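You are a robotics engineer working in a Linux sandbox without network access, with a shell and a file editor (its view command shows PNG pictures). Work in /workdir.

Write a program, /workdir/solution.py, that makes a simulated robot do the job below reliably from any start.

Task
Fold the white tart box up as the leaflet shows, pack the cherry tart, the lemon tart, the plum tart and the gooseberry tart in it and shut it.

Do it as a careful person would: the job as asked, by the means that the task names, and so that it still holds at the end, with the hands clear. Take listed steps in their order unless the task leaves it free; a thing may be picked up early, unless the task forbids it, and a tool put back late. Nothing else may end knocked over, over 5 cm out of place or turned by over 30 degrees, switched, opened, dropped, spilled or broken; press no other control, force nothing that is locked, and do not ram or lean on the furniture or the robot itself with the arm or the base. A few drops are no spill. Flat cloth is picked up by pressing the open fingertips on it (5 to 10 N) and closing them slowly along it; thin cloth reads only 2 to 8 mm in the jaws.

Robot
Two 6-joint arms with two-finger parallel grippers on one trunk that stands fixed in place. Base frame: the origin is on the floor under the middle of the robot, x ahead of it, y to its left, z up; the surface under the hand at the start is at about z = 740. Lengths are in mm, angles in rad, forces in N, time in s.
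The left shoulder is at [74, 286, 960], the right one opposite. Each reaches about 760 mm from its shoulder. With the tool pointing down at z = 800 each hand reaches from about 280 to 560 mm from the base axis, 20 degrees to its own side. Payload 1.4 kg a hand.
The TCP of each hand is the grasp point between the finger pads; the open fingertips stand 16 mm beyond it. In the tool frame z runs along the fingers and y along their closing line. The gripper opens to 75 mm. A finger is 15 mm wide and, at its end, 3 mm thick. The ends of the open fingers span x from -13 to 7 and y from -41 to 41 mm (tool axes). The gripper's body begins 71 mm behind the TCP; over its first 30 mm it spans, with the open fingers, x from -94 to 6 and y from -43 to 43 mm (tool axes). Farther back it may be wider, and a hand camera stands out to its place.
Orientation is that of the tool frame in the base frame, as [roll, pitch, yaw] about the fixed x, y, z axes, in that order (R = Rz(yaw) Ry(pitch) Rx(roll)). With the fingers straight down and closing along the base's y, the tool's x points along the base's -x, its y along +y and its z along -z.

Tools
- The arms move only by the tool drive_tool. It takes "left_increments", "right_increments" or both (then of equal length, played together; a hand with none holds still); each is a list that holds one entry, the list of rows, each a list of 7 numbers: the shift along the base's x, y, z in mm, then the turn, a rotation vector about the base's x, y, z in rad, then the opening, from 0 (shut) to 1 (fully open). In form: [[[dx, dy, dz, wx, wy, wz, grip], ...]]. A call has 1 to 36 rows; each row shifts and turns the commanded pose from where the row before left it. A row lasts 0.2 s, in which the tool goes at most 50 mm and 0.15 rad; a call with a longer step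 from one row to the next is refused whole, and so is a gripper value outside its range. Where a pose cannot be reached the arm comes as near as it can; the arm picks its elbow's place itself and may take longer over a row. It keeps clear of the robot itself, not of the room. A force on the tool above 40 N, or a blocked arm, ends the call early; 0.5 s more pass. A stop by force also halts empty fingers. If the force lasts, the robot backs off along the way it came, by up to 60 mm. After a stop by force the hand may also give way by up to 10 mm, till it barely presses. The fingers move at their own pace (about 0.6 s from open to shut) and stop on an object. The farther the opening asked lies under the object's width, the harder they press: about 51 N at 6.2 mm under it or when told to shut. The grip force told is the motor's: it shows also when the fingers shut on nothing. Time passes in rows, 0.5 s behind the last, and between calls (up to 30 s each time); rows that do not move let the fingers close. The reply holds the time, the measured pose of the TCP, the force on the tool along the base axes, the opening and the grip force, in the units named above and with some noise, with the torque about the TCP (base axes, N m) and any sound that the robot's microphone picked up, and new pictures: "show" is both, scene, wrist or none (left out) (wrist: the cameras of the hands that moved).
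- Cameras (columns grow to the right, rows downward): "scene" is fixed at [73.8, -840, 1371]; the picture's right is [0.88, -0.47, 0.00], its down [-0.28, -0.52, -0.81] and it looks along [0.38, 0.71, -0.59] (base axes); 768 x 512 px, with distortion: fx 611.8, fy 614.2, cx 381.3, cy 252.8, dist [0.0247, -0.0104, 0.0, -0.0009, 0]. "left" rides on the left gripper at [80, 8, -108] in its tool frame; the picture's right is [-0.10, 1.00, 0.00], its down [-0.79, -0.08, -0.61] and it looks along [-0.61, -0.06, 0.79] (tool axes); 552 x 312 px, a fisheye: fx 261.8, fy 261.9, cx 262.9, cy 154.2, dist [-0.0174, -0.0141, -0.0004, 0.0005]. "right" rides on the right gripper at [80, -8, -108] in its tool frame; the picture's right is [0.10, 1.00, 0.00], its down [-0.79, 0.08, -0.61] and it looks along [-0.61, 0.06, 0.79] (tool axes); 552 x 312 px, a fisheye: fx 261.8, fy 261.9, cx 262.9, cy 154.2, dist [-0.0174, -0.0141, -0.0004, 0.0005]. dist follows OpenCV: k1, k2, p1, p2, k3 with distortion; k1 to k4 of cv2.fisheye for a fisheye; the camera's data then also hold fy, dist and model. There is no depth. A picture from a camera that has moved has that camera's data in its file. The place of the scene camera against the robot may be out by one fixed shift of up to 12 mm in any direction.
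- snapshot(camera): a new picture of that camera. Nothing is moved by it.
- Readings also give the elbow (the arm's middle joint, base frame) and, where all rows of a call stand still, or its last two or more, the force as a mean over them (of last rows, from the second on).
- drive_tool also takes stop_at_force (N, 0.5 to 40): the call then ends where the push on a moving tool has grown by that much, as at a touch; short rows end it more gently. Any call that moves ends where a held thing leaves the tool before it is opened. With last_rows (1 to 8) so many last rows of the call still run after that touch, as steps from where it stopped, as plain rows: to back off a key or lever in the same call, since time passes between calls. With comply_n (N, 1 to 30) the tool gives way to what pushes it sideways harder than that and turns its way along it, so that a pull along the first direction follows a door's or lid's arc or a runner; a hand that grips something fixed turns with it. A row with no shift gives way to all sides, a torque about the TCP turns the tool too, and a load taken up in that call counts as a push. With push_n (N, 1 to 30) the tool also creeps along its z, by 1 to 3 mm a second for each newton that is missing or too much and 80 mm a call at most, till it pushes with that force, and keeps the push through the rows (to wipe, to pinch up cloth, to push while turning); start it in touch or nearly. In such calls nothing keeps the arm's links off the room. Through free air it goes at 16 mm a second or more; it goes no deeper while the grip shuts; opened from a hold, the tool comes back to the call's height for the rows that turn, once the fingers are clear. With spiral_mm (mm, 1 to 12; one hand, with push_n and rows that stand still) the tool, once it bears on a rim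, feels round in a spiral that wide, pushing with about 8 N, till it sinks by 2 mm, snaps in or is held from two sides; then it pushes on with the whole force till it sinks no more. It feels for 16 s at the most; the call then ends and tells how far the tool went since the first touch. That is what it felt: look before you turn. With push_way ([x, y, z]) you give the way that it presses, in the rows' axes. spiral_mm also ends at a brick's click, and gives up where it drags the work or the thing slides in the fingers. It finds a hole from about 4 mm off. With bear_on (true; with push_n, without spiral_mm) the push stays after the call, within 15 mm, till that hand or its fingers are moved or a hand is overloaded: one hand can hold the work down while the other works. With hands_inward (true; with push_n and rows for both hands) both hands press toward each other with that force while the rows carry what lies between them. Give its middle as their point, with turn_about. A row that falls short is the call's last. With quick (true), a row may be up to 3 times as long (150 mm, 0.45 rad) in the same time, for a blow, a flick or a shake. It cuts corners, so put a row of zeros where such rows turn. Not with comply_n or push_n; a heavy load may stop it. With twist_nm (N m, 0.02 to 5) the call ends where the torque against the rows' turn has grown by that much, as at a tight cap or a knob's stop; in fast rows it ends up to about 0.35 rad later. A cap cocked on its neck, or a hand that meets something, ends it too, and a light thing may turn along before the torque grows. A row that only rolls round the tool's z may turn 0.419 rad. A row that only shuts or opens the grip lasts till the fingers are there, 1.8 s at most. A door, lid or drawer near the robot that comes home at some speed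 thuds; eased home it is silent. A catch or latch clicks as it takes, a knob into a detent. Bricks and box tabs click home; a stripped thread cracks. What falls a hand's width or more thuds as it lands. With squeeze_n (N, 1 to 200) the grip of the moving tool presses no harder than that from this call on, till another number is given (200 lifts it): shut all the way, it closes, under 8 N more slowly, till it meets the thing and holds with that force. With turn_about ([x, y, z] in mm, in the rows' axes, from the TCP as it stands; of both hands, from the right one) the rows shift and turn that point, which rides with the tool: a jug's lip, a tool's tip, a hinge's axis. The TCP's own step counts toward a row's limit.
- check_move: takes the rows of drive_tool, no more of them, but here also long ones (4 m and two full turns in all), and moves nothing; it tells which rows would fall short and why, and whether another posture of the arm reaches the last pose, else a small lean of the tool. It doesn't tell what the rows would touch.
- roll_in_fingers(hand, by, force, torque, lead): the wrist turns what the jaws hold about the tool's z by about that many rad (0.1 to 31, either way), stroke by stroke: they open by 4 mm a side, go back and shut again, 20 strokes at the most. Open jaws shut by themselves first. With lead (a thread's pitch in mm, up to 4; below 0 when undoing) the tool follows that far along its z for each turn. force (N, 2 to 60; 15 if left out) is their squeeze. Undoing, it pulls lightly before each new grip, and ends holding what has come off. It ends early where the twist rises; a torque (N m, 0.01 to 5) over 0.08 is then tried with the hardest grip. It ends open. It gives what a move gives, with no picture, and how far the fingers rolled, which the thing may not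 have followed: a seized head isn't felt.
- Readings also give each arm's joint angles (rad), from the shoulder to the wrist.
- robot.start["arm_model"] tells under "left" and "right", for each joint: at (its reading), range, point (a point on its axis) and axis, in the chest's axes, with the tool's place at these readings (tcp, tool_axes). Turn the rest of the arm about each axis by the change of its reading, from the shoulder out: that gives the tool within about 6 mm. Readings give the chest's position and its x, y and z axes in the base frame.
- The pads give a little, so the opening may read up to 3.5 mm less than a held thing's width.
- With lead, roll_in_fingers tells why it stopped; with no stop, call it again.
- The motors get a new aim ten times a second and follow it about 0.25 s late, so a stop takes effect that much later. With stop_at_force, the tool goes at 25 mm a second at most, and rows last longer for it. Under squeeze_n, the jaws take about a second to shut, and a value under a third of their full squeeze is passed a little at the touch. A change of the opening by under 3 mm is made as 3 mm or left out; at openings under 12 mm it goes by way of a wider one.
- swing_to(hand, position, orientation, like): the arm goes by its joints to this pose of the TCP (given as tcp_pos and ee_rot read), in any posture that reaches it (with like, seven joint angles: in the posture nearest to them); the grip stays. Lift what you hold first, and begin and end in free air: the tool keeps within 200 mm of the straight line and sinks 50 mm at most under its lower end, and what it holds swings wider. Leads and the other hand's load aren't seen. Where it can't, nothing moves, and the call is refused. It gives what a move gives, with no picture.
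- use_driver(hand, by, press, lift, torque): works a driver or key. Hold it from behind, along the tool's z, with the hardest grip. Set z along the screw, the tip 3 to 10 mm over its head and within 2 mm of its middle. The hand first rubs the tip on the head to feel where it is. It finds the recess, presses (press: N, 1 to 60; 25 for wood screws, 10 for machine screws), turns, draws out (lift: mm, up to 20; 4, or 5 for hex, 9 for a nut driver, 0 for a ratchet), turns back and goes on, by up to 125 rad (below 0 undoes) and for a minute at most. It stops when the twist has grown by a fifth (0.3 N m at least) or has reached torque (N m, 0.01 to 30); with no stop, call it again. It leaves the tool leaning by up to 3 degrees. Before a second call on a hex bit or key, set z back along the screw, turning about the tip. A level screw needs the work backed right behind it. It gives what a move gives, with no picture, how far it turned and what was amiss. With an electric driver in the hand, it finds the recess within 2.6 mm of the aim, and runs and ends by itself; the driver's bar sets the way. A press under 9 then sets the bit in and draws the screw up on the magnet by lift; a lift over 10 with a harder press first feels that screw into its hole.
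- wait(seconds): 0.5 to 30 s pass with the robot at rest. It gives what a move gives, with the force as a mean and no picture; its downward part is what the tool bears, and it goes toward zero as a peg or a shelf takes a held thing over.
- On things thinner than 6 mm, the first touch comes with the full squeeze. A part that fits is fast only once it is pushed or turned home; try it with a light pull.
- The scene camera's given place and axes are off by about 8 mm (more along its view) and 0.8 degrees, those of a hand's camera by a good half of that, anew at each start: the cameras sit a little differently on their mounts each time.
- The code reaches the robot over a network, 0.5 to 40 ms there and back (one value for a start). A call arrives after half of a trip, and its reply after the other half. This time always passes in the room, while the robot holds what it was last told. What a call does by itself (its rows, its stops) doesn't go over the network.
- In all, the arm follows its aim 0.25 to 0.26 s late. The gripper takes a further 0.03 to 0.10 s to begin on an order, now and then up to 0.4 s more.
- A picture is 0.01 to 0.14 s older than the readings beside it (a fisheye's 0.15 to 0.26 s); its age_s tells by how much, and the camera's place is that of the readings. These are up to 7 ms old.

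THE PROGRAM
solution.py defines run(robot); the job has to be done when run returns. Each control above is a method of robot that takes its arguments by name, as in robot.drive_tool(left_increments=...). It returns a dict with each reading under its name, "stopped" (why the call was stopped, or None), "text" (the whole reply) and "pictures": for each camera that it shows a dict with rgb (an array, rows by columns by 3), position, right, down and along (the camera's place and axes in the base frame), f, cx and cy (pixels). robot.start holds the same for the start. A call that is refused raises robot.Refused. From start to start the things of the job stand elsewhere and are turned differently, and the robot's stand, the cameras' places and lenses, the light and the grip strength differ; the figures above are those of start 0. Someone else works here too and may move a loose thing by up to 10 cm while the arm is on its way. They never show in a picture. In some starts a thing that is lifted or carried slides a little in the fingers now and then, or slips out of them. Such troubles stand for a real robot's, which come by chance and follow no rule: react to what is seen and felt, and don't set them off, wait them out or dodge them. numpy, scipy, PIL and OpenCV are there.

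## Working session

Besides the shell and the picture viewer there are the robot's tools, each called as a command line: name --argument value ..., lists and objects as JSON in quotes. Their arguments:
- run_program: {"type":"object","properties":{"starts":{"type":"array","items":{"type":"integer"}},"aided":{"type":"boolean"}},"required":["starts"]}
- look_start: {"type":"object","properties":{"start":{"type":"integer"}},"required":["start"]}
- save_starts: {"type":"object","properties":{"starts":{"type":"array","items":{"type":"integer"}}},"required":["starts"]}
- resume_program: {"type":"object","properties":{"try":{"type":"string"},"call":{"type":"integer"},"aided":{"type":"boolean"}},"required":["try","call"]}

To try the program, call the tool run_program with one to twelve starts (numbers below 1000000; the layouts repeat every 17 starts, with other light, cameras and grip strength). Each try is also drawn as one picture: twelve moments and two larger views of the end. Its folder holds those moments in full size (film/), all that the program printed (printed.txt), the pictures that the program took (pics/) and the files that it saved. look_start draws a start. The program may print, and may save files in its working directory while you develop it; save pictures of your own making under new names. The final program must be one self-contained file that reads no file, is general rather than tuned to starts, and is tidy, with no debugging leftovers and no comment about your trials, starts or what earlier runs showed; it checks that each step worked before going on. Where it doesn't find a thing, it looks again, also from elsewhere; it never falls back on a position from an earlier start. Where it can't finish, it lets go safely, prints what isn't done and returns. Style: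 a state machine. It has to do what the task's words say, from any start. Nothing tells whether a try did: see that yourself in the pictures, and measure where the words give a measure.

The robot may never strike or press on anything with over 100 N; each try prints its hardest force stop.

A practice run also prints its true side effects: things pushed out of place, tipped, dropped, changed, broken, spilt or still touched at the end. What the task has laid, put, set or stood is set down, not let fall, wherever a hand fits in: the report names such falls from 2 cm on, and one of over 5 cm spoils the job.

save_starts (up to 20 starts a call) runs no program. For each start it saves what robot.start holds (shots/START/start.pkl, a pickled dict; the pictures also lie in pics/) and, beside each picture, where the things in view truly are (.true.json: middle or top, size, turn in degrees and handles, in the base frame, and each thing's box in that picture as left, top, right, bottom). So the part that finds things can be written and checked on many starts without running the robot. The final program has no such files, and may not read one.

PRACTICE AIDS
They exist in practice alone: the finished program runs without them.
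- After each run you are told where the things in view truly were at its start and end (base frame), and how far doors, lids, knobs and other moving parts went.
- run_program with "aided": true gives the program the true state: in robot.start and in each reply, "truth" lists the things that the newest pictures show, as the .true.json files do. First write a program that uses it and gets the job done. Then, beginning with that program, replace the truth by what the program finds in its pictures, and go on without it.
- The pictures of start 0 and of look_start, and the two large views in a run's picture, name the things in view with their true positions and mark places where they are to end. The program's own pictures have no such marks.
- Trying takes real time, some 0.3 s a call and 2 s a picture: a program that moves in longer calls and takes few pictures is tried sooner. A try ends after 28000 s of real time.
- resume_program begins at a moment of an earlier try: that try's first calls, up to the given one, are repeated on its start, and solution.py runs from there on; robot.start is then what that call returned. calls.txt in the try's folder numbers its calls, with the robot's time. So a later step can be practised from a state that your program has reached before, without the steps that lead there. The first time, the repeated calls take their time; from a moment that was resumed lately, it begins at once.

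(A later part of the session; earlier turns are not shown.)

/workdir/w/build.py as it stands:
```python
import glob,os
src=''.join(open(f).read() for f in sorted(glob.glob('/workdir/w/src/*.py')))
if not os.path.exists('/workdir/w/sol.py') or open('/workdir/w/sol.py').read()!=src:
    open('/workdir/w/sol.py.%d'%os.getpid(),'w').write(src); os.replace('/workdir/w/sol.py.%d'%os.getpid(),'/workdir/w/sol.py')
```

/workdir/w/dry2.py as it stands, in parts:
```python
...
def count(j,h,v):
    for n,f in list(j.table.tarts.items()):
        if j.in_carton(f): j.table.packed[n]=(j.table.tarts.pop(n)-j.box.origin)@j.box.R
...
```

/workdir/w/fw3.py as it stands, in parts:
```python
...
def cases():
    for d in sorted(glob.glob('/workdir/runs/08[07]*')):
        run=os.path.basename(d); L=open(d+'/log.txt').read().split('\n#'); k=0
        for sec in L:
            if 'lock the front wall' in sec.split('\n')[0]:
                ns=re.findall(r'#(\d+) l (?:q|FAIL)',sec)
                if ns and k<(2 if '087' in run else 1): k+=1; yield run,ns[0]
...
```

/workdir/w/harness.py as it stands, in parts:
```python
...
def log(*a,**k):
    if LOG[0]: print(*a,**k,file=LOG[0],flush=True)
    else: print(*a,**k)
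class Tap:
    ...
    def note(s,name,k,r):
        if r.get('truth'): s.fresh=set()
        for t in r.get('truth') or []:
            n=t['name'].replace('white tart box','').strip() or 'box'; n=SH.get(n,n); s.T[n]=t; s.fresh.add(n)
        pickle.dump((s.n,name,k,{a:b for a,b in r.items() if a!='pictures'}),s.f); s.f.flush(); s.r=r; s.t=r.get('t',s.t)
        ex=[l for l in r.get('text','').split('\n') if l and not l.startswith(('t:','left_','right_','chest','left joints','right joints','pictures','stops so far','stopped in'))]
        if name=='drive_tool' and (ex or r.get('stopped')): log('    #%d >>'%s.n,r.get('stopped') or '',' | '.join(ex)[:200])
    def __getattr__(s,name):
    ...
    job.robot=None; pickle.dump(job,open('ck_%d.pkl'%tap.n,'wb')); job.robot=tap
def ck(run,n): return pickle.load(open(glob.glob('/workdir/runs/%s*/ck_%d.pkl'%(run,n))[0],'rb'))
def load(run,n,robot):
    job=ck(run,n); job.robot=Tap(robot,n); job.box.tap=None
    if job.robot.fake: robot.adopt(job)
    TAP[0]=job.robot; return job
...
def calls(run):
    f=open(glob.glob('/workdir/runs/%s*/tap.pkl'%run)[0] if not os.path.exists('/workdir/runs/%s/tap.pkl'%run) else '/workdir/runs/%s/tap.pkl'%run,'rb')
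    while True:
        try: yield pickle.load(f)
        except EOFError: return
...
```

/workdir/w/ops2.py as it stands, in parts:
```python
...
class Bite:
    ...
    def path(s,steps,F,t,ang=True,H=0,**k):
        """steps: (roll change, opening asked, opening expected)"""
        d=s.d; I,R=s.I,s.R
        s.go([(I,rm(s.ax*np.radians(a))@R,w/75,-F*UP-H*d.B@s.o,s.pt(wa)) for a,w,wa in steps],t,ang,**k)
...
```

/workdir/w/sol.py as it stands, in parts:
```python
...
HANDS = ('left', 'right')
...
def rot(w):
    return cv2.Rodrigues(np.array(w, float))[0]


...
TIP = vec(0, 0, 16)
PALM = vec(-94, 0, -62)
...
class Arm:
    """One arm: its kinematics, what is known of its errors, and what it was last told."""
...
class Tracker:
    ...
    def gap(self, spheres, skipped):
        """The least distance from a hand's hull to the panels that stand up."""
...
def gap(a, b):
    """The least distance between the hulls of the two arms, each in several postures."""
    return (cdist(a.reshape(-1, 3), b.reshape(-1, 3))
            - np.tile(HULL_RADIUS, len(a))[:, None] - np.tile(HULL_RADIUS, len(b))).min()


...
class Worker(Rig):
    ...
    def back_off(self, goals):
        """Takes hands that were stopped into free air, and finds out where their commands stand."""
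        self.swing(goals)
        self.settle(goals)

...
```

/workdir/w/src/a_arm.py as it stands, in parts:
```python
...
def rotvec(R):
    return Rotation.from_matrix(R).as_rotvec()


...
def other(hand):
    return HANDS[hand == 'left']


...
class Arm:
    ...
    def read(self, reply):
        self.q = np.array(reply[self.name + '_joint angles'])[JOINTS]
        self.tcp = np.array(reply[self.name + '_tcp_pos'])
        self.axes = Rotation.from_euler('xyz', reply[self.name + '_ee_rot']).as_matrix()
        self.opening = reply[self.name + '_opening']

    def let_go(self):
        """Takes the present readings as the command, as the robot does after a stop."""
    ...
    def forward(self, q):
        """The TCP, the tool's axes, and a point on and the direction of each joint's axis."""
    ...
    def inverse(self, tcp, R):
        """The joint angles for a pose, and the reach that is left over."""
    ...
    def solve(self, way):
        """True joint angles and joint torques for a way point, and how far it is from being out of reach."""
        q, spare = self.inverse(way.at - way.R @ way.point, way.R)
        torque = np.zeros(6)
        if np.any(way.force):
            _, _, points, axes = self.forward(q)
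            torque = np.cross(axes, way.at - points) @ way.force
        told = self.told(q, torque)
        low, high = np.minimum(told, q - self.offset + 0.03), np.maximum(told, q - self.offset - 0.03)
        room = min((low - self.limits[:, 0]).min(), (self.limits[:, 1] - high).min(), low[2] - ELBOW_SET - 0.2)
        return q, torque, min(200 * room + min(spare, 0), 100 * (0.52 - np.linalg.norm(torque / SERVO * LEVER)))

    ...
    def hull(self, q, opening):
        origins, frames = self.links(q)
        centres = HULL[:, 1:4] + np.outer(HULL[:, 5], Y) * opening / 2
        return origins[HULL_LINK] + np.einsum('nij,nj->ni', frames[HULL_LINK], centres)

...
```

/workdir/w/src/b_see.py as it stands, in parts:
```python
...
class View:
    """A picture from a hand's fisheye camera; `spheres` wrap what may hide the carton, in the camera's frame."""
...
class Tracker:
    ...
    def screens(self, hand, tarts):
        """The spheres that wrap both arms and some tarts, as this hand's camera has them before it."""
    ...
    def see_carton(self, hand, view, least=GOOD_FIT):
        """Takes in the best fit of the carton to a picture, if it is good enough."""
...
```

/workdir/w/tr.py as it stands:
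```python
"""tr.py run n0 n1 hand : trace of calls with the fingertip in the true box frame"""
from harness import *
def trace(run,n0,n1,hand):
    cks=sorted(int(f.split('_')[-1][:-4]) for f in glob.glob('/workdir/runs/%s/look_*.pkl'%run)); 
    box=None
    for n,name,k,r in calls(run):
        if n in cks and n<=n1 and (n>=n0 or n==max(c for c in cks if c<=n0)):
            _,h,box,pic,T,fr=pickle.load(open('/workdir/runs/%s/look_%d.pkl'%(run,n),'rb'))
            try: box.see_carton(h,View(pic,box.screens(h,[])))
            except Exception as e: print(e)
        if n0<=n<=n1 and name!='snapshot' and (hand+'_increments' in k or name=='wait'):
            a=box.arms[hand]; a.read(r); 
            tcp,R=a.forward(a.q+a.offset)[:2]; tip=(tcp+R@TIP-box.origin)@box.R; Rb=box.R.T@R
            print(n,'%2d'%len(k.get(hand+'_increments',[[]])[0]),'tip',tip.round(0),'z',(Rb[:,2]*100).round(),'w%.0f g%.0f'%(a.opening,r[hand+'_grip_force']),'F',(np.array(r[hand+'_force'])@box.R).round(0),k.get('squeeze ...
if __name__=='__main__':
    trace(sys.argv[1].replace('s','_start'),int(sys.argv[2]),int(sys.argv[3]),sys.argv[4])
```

```bash
cd /workdir/w; export OMP_NUM_THREADS=1 OPENBLAS_NUM_THREADS=1; for s in 29 24; do sed -n '/lock the front wall/,/fold the far wing/p' ../runs/087_start$s/log.txt | sed -E 's/; the commanded.*//; s/stopped in //; s/q([0-9.]+)\/[0-9.\/]+/q\1../; s/\([0-9]+ -?[0-9]+ y-?[0-9]+\) d\([^)]*\)//' | grep -v "room\| r q" | cut -c1-110; done; python3 tr.py 087s29 458 500 left | cut -c1-120 | awk 'NR<=22 || NR%3==0'
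```

```text
#442 t931 lock the front wall
    #457 l q0.58  NS=91/91
    #481 >> row 1 (left hand): the held thing left the tool
    #484 >> row 3 (left hand): the held thing left the tool
    #498 l q0.32..  fr=52/59 ri=39/11! in=73/83! NS=81/76 FFE=86/89
#498 t1009 lock the front wall
    #512 l q0.51  fr=51/57 ri=37/13! in=70/87! NS=92/92
    #591 l q0.33..  ri=39/12! in=73/87! NS=81/78 FFE=91/88
#591 t1122 lock the front wall
    #605 l q0.59  ri=38/13! in=72/92! NS=92/92
    #689 >> row 13 (left hand): the held thing left the tool
    #693 l q0.55..  fr=23/30! ri=24/9! in=74/80 NS=80/76 FS=77/79
#693 t1247 lock the front wall
    #708 l q0.68  ri=24/11! in=74/84! NS=91/91
    #743 >>  heard: click, click
    #746 l q0.80  fr=90/89 ri=80/81 in=99/99 FS=89/89
#746 t1317 fold the far wing
#432 t1034 lock the front wall
    #448 l FAIL0.49  fr=26/37! ri=0/8! NS=91/90
    #448 l FAIL0.49  fr=26/37! ri=0/8!
    UPSET in look < lock_front < advance
#450 t1063 find the carton again
    #455 l q0.65  fr=26/41! ri=0/8! NS=?/77
#458 t1077 lock the front wall
    #472 l q0.43  fr=26/41! ri=0/7! NS=91/91
    #494 >> row 1 (left hand): the held thing left the tool
    #513 >> row 3 (left hand): the force on the tool passed its limit at 40 N (the readings are from after the
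    #521 l q0.63..  fr=52/52 ri=0/2 in=34/31 NS=81/77
#521 t1147 lock the front wall
    #535 l q0.71  NS=91/92
    #552 >> row 3 (left hand): the held thing left the tool
    #557 >> row 2 (left hand): the held thing left the tool
    #567 >>  heard: click, click
    #570 l q0.85  fr=90/89 ri=83/81 in=96/99 FS=89/90
#570 t1217 fold the far wing
458  2 tip [-59. 203.  98.] z [ -9. -67. -74.] w45 g0 F [-0.  1.  0.]   
459  2 tip [-61. 184.  50.] z [ -8. -67. -74.] w45 g0 F [-1.  0.  0.]   
460  1 tip [-60. 182.  47.] z [ -9. -67. -74.] w45 g0 F [-1.  1.  0.]   
461  1 tip [-59. 183.  48.] z [ -9. -67. -74.] w45 g0 F [ 2. -0. -1.]   
462  1 tip [-60. 180.  47.] z [ -9. -67. -74.] w45 g0 F [1. 1. 0.]   
463  3 tip [-59. 166.  55.] z [ -9. -67. -74.] w45 g0 F [ 0.  0. -0.] 28  
464  3 tip [-60. 147.  56.] z [ -9. -66. -74.] w45 g0 F [ 1.  0. -1.] 28  
465  3 tip [-60. 129.  45.] z [ -9. -66. -74.] w45 g0 F [1. 2. 2.] 28  
466  2 tip [-59. 108.  51.] z [ -9. -68. -73.] w45 g0 F [2. 2. 1.] 28  
467  1 tip [-59. 108.  50.] z [ -9. -68. -73.] w45 g0 F [0. 2. 3.] 28  
468  1 tip [-60. 108.  49.] z [ -9. -68. -73.] w45 g1 F [-0.  1.  3.] 28  
469  2 tip [-59. 103.  51.] z [ -9. -66. -74.] w45 g0 F [-1.  2. -0.] 28  
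470  2 tip [-60.  91.  59.] z [-10. -66. -74.] w45 g0 F [-1.  1. -1.] 28  
471  2 tip [-61.  82.  61.] z [ -9. -60. -79.] w45 g0 F [-0.  2. -0.] 28  
472  2 tip [-61.  75.  60.] z [ -9. -54. -84.] w45 g0 F [0. 2. 1.] 28  
473  3 tip [-62.  76.  44.] z [ -9. -28. -96.] w42 g1 F [0. 1. 3.] 28  
474  1 tip [-62.  76.  45.] z [ -9. -28. -96.] w42 g0 F [ 1. -0.  3.] 28  
475  1 tip [-61.  75.  47.] z [ -9. -28. -96.] w42 g0 F [-1.  0.  2.] 28  
476  4 tip [-61.  68.  37.] z [ -9. -22. -97.] w42 g0 F [-1.  2.  5.]   
477  2 tip [-61.  70.  38.] z [ -9. -21. -97.] w42 g0 F [-1. -0.  4.]   
478  2 tip [-61.  70.  39.] z [ -9. -20. -98.] w42 g1 F [-1. -1.  2.]   
479  2 tip [-60.  72.  37.] z [ -9. -18. -98.] w34 g7 F [-1. -2.  6.]   
481  1 tip [-61.  73.  34.] z [-10. -11. -99.] w28 g9 F [-0. -0. -1.]   (left hand): the held thing left the tool; 
486  2 tip [-60.  83.  27.] z [  -9.   -2. -100.] w19 g2 F [-1. -4.  0.]   
490  6 tip [-59.  85.  19.] z [-45.   3. -89.] w8 g27 F [-8. -0. 27.]   
493  4 tip [-61.  86.  20.] z [-47.   1. -88.] w13 g1 F [-0.  0. 28.]   
496 23 tip [-62.  90. 109.] z [  -9.    2. -100.] w75 g0 F [ 0.  0. -0.] 200  
```

```bash
cd /workdir/w; export OMP_NUM_THREADS=1 OPENBLAS_NUM_THREADS=1; cat > pr.py <<'E'
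"""pr.py RUN: the press phase of each lock attempt: palm place in the box frame, opening, force, clicks, truth"""
from harness import *
import re
for d in sorted(glob.glob('/workdir/runs/%s*'%sys.argv[1].replace('s','_start')),key=lambda d:int(d.split('start')[1])):
    run=os.path.basename(d); secs=[s for s in open(d+'/log.txt').read().split('\n#') if 'lock the front' in s.split('\n')[0] and 'UPSET' not in s]
    C={n:(name,k,r) for n,name,k,r in calls(run)}
    for s in secs[:3]:
        ns=[int(x) for x in re.findall(r'#(\d+) l (?:q|FAIL)',s)]
        if len(set(ns))<2: continue
        _,h,box,pic,T,fr=pickle.load(open(d+'/look_%d.pkl'%ns[0],'rb')); box.see_carton(h,View(pic,box.screens(h,[])),0.3); a=box.arms['left']; o=[]
        for n in range(ns[0]+1,ns[-1]):
            name,k,r=C[n]
            if 'left_increments' not in k: continue
            a.read(r); tcp,R=a.forward(a.q+a.offset)[:2]; Rb=box.R.T@R; F=np.array(r['left_force'])@box.R
            if Rb[0,2]<-0.35:
                p=(tcp+R@PALM-box.origin)@box.R; tip=(tcp+R@TIP-box.origin)@box.R
                o.append('%sw%.0f z%.0f F%.0f%s'%('palm u%.0f v%.0f tipv%.0f: '%(p[0],p[1],tip[1]) if not o else '',a.opening,p[2],F[2],' CLICK'*str(r.get('heard')).count('click')))
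        T2=pickle.load(open(d+'/look_%d.pkl'%ns[-1],'rb'))[4]
        print(run[9:],ns[0],[round(T[k]['now']) for k in ('front','rim','inner')],'|'.join(o[:8]),'->',[round(T2[k]['now']) for k in ('front','rim','inner')])
E
python3 pr.py 087 | sed 's/, /,/g'
```

```text
17 356 [29,-1,61] palm u58 v83 tipv84: w8 z51 F21|w8 z49 F26|w13 z47 F27|w9 z45 F29|w13 z45 F29|w9 z43 F30|w13 z42 F26 CLICK CLICK -> [90,81,98]
19 412 [29,2,67]  -> [51,4,35]
19 518 [51,4,35] palm u56 v88 tipv88: w8 z55 F23|w8 z50 F29|w12 z47 F28 CLICK CLICK -> [89,89,90]
20 393 [30,1,43] palm u63 v77 tipv84: w8 z53 F22|w8 z46 F27|w13 z46 F27 CLICK CLICK -> [89,88,91]
22 432 [29,4,60] palm u59 v82 tipv87: w8 z51 F22|w8 z47 F28|w12 z48 F28|w9 z44 F29|w13 z44 F28 CLICK CLICK -> [90,80,99]
23 434 [30,1,65]  -> [52,3,29]
23 530 [51,3,29] palm u55 v84 tipv86: w8 z52 F24|w8 z47 F30|w13 z45 F28 CLICK CLICK -> [89,90,89]
24 472 [26,0,68]  -> [52,0,34]
24 535 [51,0,34] palm u59 v80 tipv84: w9 z55 F25|w9 z49 F28|w14 z48 F28 CLICK CLICK -> [90,83,96]
25 460 [28,-1,67] palm u64 v79 tipv84: w9 z53 F22|w9 z49 F27|w13 z47 F27 CLICK CLICK -> [90,84,96]
27 473 [35,10,42] palm u57 v86 tipv86: w8 z48 F21|w8 z46 F26|w12 z56 F-0 -> [52,33,72]
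27 525 [52,33,72] palm u60 v90 tipv80: w0 z63 F24|w0 z59 F28|w12 z57 F27|w0 z54 F29|w13 z52 F28|w0 z48 F30|w13 z48 F31 -> [52,33,72]
27 624 [52,33,72] palm u55 v88 tipv87: w8 z48 F20|w8 z45 F25|w13 z56 F0 -> [52,38,72]
29 457 [30,3,43] palm u62 v79 tipv84: w8 z53 F23|w8 z47 F27|w13 z47 F27|w10 z46 F29|w13 z45 F28|w10 z44 F31|w14 z44 F30 -> [52,39,73]
29 512 [51,37,70] palm u60 v92 tipv85: w0 z71 F29|w0 z65 F32|w12 z61 F32|w0 z56 F32|w13 z55 F32|w0 z52 F32|w13 z51 F34 -> [52,39,73]
29 605 [52,38,72] palm u55 v107 tipv113: w7 z58 F26|w7 z54 F29|w15 z36 F24|w14 z35 F26|w12 z53 F1|w10 z38 F29|w15 z34 F28|w13 z56 F0 -> [23,24,74]
30 359 [28,5,59] palm u56 v84 tipv86: w8 z54 F25|w8 z49 F27|w13 z47 F28 CLICK CLICK -> [89,88,91]
32 354 [27,3,66] palm u57 v83 tipv84: w9 z54 F24|w9 z49 F27|w13 z46 F28 CLICK CLICK -> [89,87,92]
33 394 [30,3,55] palm u57 v86 tipv87: w8 z53 F23|w8 z52 F28|w14 z49 F27 CLICK CLICK -> [89,88,91]
```

```bash
cd /workdir/w; export OMP_NUM_THREADS=1 OPENBLAS_NUM_THREADS=1; cat > cm.py <<'E'
"""cm.py run n0 n1 hand: commanded joint angles vs readings"""
from harness import *
np.set_printoptions(precision=2)
run=sys.argv[1].replace('s','_start'); n0,n1,hand=int(sys.argv[2]),int(sys.argv[3]),sys.argv[4]
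for n,name,kw,r in calls(run):
    if name=='start': arms={h:Arm(h,dict(r)) for h in HANDS}; print(arms[hand].limits.T); continue
    if name!='drive_tool': continue
    for h,a in arms.items():
        rows=kw.get(h+'_increments',[[]])[0]
        for row in rows: a.command=a.command[0]+row[:3],rot(row[3:6])@a.command[1]
        a.read(r)
        if h==hand and n0<=n<=n1 and rows: print(n,len(rows),'cmd',a.command[0].round(),a.inverse(*a.command)[0],'read',a.tcp.round(),a.q,'w%.0f'%a.opening,np.array(rows[0]),'SHORT' if 'out of reach' in r['text'] else '')
    if r['stopped'] or 'out of reach' in r['text']:
        for h,a in arms.items():
            if r['stopped'] or h+'_increments' in kw: a.let_go()
    if n>n1: break
E
python3 cm.py 087s27 503 509 left; python3 cm.py 087s17 388 392 left | tail -4
```

```text
[[-2.58 -1.54  0.03 -1.54  0.03 -2.06]
 [ 3.02  2.06  3.05  1.54  3.11  2.06]]
504 16 cmd [310.  62. 717.] [0.55 1.15 1.33 1.05 1.27 0.55] read [330.  49. 772.] [0.55 1.02 1.29 1.14 1.27 0.56] w8 [-6.99  1.31  1.75 -0.02  0.1  -0.01  0.  ] 
505 6 cmd [302.  67. 703.] [0.55 1.18 1.35 1.03 1.27 0.55] read [330.  49. 770.] [0.56 1.03 1.29 1.14 1.27 0.55] w8 [-2.63  1.71 -4.73  0.01  0.01 -0.    0.  ] 
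506 4 cmd [302.  67. 703.] [0.55 1.18 1.35 1.03 1.27 0.55] read [330.  47. 780.] [0.56 1.01 1.28 1.16 1.26 0.56] w12 [0.   0.   0.   0.   0.   0.   0.17] SHORT
507 11 cmd [328.  44. 869.] [0.65 0.51 1.64 0.93 1.5  0.72] read [310.  54. 793.] [0.66 0.54 1.93 0.57 1.49 0.73] w75 [ 0.81 -1.84  9.83  0.01 -0.05 -0.    1.  ] 
508 1 cmd [328.  44. 869.] [0.65 0.51 1.64 0.93 1.5  0.72] read [310.  54. 793.] [0.66 0.54 1.93 0.57 1.49 0.73] w75 [0. 0. 0. 0. 0. 0. 1.] 
509 2 cmd [348.  35. 945.] [0.64 0.59 1.2  1.33 1.51 0.69] read [316.  57. 862.] [0.65 0.51 1.67 0.96 1.5  0.7 ] w75 [ 9.82 -4.29 37.9   0.02  0.02 -0.01  1.  ] 
 [ 3.02  2.06  3.05  1.54  3.11  2.06]]
388 4 cmd [294.  98. 701.] [0.53 1.22 1.33 1.11 1.33 0.42] read [326.  76. 770.] [0.53 1.06 1.25 1.23 1.32 0.4 ] w13 [-0.   -0.    0.   -0.    0.    0.    0.17] 
389 23 cmd [325.  74. 868.] [0.61 0.51 1.65 0.99 1.52 0.55] read [326.  76. 865.] [0.61 0.53 1.62 1.01 1.51 0.55] w75 [ 3.83 -2.31  8.12 -0.01 -0.01  0.    0.17] 
392 1 cmd [326.  73. 872.] [0.61 0.51 1.63 1.01 1.52 0.55] read [326.  76. 866.] [0.61 0.53 1.62 1.02 1.51 0.55] w75 [ 1.2  -0.84  4.19 -0.   -0.    0.    1.  ] 
```

```bash
cd /workdir/w; export OMP_NUM_THREADS=1 OPENBLAS_NUM_THREADS=1; grep -l "can't take that pose" ../runs/*/log.txt ../runs/*/printed.txt 2>/dev/null | tr '\n' ' '; grep -h "can't take that pose" ../runs/*/log.txt | cut -c1-20,75-200 | head; grep -h -A1 "lock the front wall" ../runs/087*/log.txt | grep room | awk '{print $3,$4,$5}' | sort | uniq -c; python3 - <<'E'
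from harness import *
for run,ns in (('087_start27',(505,506)),('087_start25',range(484,500))):
  for n,name,kw,r in calls(run):
    if n in ns and 'left_increments' in kw and (run[-1]=='7' or abs(kw['left_increments'][0][0][6]-0.173)<0.01):
        print(run,n,{k:(v[0][0] if k.endswith('ments') else v) for k,v in kw.items()}); 
        if n==506: print(r['text'][:1100])
E
```

```text
../runs/087_start27/log.txt     #506 >>  left ha 1 (row 1: the arm can't take that pose from this posture; short by 0.0 mm and 0.105 rad)
    #675 >>  left ha 1 (row 1: the arm can't take that pose from this posture; short by 0.0 mm and 0.105 rad)
    #780 >>  left ha 1 (row 1: the arm can't take that pose from this posture; short by 0.0 mm and 0.105 rad)
      6 (far side,right,-30,50) (left,-50,-5)
      1 (near side,right,-15,42) (left,-50,-5)
      1 (near side,right,-15,50) (left,-50,-5)
     16 (near side,right,-30,42) (left,-50,-5)
      1 (near side,right,-30,50) (left,-50,-5)
087_start27 505 {'left_increments': [-2.6328911423823342, 1.7097521803570004, -4.733311602366598, 0.005161390080130155, 0.007460993247315307, -0.0002138216723716679, 0.0], 'show': 'none'}
087_start27 506 {'left_increments': [0.0, 0.0, 0.0, 0.0, 0.0, 0.0, 0.17333333333333334], 'show': 'none'}
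t: 1153.6
left_tcp_pos: [330.2, 47.4, 780.5]
left_ee_rot: [-3.047, -0.422, -3.114]
left_force: [-0.9, 1.5, -0.1]
left_mean force: [0.09, 0.06, 0.86]
left_torque: [-0.01, -0.04, 0.02]
left_opening: 11.8
left_grip_force: 3.1
left_joint angles: [0.555, 1.009, 0.0, 1.285, 1.157, 1.262, 0.555]
left_elbow: [267.2, 171.9, 1100.9]
left hand out of reach, approached as far as the arm can: row 1 (row 1: the arm can't take that pose from this posture; short by 0.0 mm and 0.105 rad)
right_tcp_pos: [478.4, -46.8, 762.9]
right_ee_rot: [3.06, 0.848, -1.586]
right_force: [0.6, 0.1, 13.4]
right_mean force: [0.19, 0.42, 13.89]
right_torque: [0.06, 0.01, -0.14]
right_opening: 2.4
right_grip_force: 26.7
right_joint angles: [0.351, 0.922, 0.0, 1.494, 0.442, 0.757, -1.117]
right_elbow: [276.1, -221.0, 1120.1]
left joints allow a turn about the tool's z of: [2.618, -1.396]
chest position: [-0.1, -0.0, 960.0]
chest axes: [[1.0, 0.0, 0.0002], [0.0, 1.0, 0.0], [-0.0002, 0.0, 1.0]]
stops so far: 1
087_start25 489 {'left_increments': [-3.979039320256561e-13, -5.684341886080801e-13, 1.1368683772161603e-13, -1.907684125745841e-15, 1.129341323094475e-15, -2.531016367668447e-16, 0.17333333333333334], 'show': 'none'}
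087_start25 490 {'left_increments': [3.9304263930236516, -2.607539574398757, 9.30194959172718, -0.006583204399523646, -0.009459681801837712, 0.000273290912623908, 0.17333333333333334], 'show': 'none', 'squeeze_n': 200}
```

```bash
cd /workdir/w; export OMP_NUM_THREADS=1 OPENBLAS_NUM_THREADS=1; python3 - <<'E'
from harness import *
import collections
C=collections.Counter()
for d in sorted(glob.glob('/workdir/runs/087*')):
  run=os.path.basename(d); last={h:(0,0) for h in HANDS}
  for n,name,kw,r in calls(run):
    if name=='drive_tool':
      for h in HANDS:
        if h+'_increments' in kw:
            rows=np.array(kw[h+'_increments'][0]); m=np.abs(rows[:,:6]).max(); F=np.linalg.norm(r[h+'_force'])
            if m<1e-6:
                opens=rows[-1,6]>last[h][0]+0.02
                C['exact' if m==0 else 'tiny','opens' if opens else 'not','loaded' if last[h][1]>12 else 'free','stillloaded' if F>12 else 'freenow','mean' if h+'_mean force' in r else '',"can't" if "can't" in r['text'] else '']+=1
            last[h]=rows[-1,6],F
for k,v in sorted(C.items()): print(k,v)
E
```

```text
('exact', 'not', 'free', 'freenow', '', '') 1
('exact', 'not', 'free', 'freenow', 'mean', '') 49
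('exact', 'opens', 'free', 'freenow', 'mean', '') 11
('exact', 'opens', 'loaded', 'freenow', 'mean', "can't") 1
('tiny', 'not', 'free', 'freenow', '', '') 29
('tiny', 'not', 'free', 'freenow', 'mean', '') 1556
('tiny', 'not', 'loaded', 'stillloaded', 'mean', '') 1
('tiny', 'opens', 'free', 'freenow', 'mean', '') 62
('tiny', 'opens', 'free', 'stillloaded', 'mean', '') 1
('tiny', 'opens', 'loaded', 'freenow', 'mean', '') 1
('tiny', 'opens', 'loaded', 'freenow', 'mean', "can't") 2
('tiny', 'opens', 'loaded', 'stillloaded', 'mean', '') 26
```

```bash
cd /workdir/w; export OMP_NUM_THREADS=1 OPENBLAS_NUM_THREADS=1; python3 - <<'E'
from harness import *
np.set_printoptions(precision=2)
for d in sorted(glob.glob('/workdir/runs/087*')):
  run=os.path.basename(d); last={h:(0,0,0) for h in HANDS}; k=0
  for n,name,kw,r in calls(run):
    if name=='start': arms={h:Arm(h,dict(r)) for h in HANDS}; continue
    if name!='drive_tool': continue
    for h,a in arms.items():
        rows=np.array(kw.get(h+'_increments',[[]])[0])
        for row in rows: a.command=a.command[0]+row[:3],rot(row[3:6])@a.command[1]
        if len(rows):
            F=np.linalg.norm(r[h+'_force'])
            if np.abs(rows[:,:6]).max()<1e-6 and rows[-1,6]>last[h][0]+0.02 and last[h][1]>12:
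                k+=1
                if k<2 or F<12 or run[-2:]=='27':
                    b=arms[other(h)]; q=a.inverse(*a.command)[0]; H=a.hull(q,13); g=[gap(H[None],b.hull(x,3)[None]) for x in (b.q,b.inverse(*b.command)[0])]
                    print(run[9:],n,h[0],'F%.0f'%F,'grip%.0f'%last[h][2],"CANT"*("can't" in r['text']),'gap %.0f %.0f'%tuple(g),'q',q,'dq',q-a.q,'dz %.0f'%np.linalg.norm(a.command[0]-a.tcp),'ang %.3f'%np.linalg.norm(rotvec(a.command[1]@a.axes.T)))
            last[h]=rows[-1,6],F,r[h+'_grip_force']
    for a in arms.values(): a.read(r)
    if r['stopped'] or 'out of reach' in r['text']:
        for h,a in arms.items():
            if r['stopped'] or h+'_increments' in kw: a.let_go()
E
```

```text
17 384 l F27 grip24  gap 73 93 q [0.53 1.2  1.32 1.13 1.33 0.42] dq [-0.01  0.15  0.07 -0.11  0.01  0.01] dz 73 ang 0.110
19 555 l F29 grip26  gap 41 61 q [0.51 1.2  1.32 1.19 1.29 0.57] dq [-0.    0.15  0.06 -0.12 -0.   -0.  ] dz 73 ang 0.097
20 427 l F27 grip28  gap 84 102 q [0.54 1.18 1.35 1.12 1.24 0.63] dq [-0.03  0.15  0.06 -0.05 -0.06  0.  ] dz 66 ang 0.176
22 467 l F28 grip28  gap 81 108 q [0.54 1.3  1.15 1.21 1.28 0.5 ] dq [-0.02  0.15  0.07 -0.09 -0.03  0.  ] dz 77 ang 0.146
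23 565 l F28 grip28  gap 81 98 q [0.52 1.16 1.38 1.15 1.34 0.5 ] dq [-0.02  0.15  0.05 -0.09 -0.02 -0.02] dz 66 ang 0.103
24 567 l F28 grip26  gap 70 99 q [0.47 1.25 1.24 1.26 1.33 0.39] dq [-0.02  0.16  0.05 -0.08 -0.03 -0.  ] dz 71 ang 0.137
25 489 l F27 grip25  gap 77 97 q [0.57 1.28 1.16 1.23 1.4  0.42] dq [-0.02  0.15  0.08 -0.08 -0.03  0.01] dz 78 ang 0.165
27 506 l F2 grip23 CANT gap 40 50 q [0.55 1.18 1.35 1.03 1.27 0.55] dq [-0.    0.15  0.06 -0.11  0.   -0.  ] dz 75 ang 0.102
27 602 l F30 grip39  gap 20 50 q [0.56 1.1  1.13 1.32 1.26 0.56] dq [ 0.05  0.1  -0.17  0.15  0.13 -0.  ] dz 9 ang 0.171
27 604 l F31 grip4  gap 20 51 q [0.56 1.11 1.14 1.31 1.26 0.56] dq [ 0.04  0.09 -0.16  0.12  0.14 -0.01] dz 13 ang 0.176
27 606 l F32 grip39  gap 21 53 q [0.56 1.11 1.16 1.3  1.26 0.56] dq [ 0.05  0.09 -0.15  0.09  0.16 -0.01] dz 16 ang 0.191
27 675 l F1 grip30 CANT gap 18 50 q [0.57 1.09 1.15 1.3  1.26 0.59] dq [ 0.    0.08 -0.18  0.18  0.02  0.  ] dz 11 ang 0.089
27 780 l F1 grip30 CANT gap 47 57 q [0.58 1.14 1.4  1.02 1.25 0.6 ] dq [-0.    0.13  0.07 -0.1   0.02  0.  ] dz 70 ang 0.106
29 491 l F27 grip27  gap 58 95 q [0.49 1.19 1.34 1.15 1.34 0.39] dq [-0.02  0.15  0.06 -0.07 -0.03  0.  ] dz 68 ang 0.147
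29 686 l F2 grip26  gap 75 103 q [0.49 1.22 1.3  1.14 1.34 0.38] dq [ 0.01  0.13  0.04 -0.17 -0.01  0.01] dz 67 ang 0.004
30 388 l F28 grip28  gap 88 101 q [0.46 1.12 1.47 1.13 1.28 0.47] dq [-0.01  0.15  0.05 -0.1  -0.01 -0.01] dz 64 ang 0.099
32 385 l F28 grip24  gap 62 91 q [0.48 1.15 1.42 1.17 1.35 0.48] dq [-0.01  0.14  0.06 -0.11  0.    0.01] dz 67 ang 0.102
33 420 l F27 grip26  gap 84 109 q [0.47 1.17 1.37 1.17 1.3  0.51] dq [-0.01  0.16  0.05 -0.1   0.   -0.01] dz 71 ang 0.104
```

```bash
cd /workdir/w; ls; wc -l src/*.py; cat /workdir/solution.py
```

```text
__pycache__
base.py
blank.png
build.py
cm.py
coll.pkl
d1.txt
d2.txt
dev.py
devrun.py
dr.py
dry.py
dry2.py
ed.py
f0.txt
f1.txt
f2.py
feas.py
feas2.py
fitc.py
fitc2.out
fitc2.py
fitc3.py
fm.py
fr.py
fw.py
fw2.py
fw3.py
geo.py
harness.py
harness_old.py
hist.py
kin.py
leaf.png
lg.py
m.png
m1.png
m2.png
mont.py
ops.py
ops2.py
ov.py
pnp.pkl
pr.py
q1.pkl
q1.py
q2.py
sol.py
src
src_old1
t1.py
t10.py
t11.py
t12.py
t13.py
t14.py
t15.py
t16.py
t17.py
t18.py
t2.py
t20.py
t21.py
t22.py
t23.py
t3.py
t4.py
t5.py
t6.py
t7.py
t8.py
t9.py
top.py
tr.py
ts.py
vis.py
   225 src/a_arm.py
   495 src/b_see.py
    95 src/b_table.py
   121 src/c_move.py
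   444 src/d_plan.py
   207 src/e_job.py
   468 src/f_steps.py
  2055 total
import sys; sys.path.insert(0,'/workdir/w')
from harness import *
def run(robot):
    j=fresh(robot); j.work(); finish(j)
```

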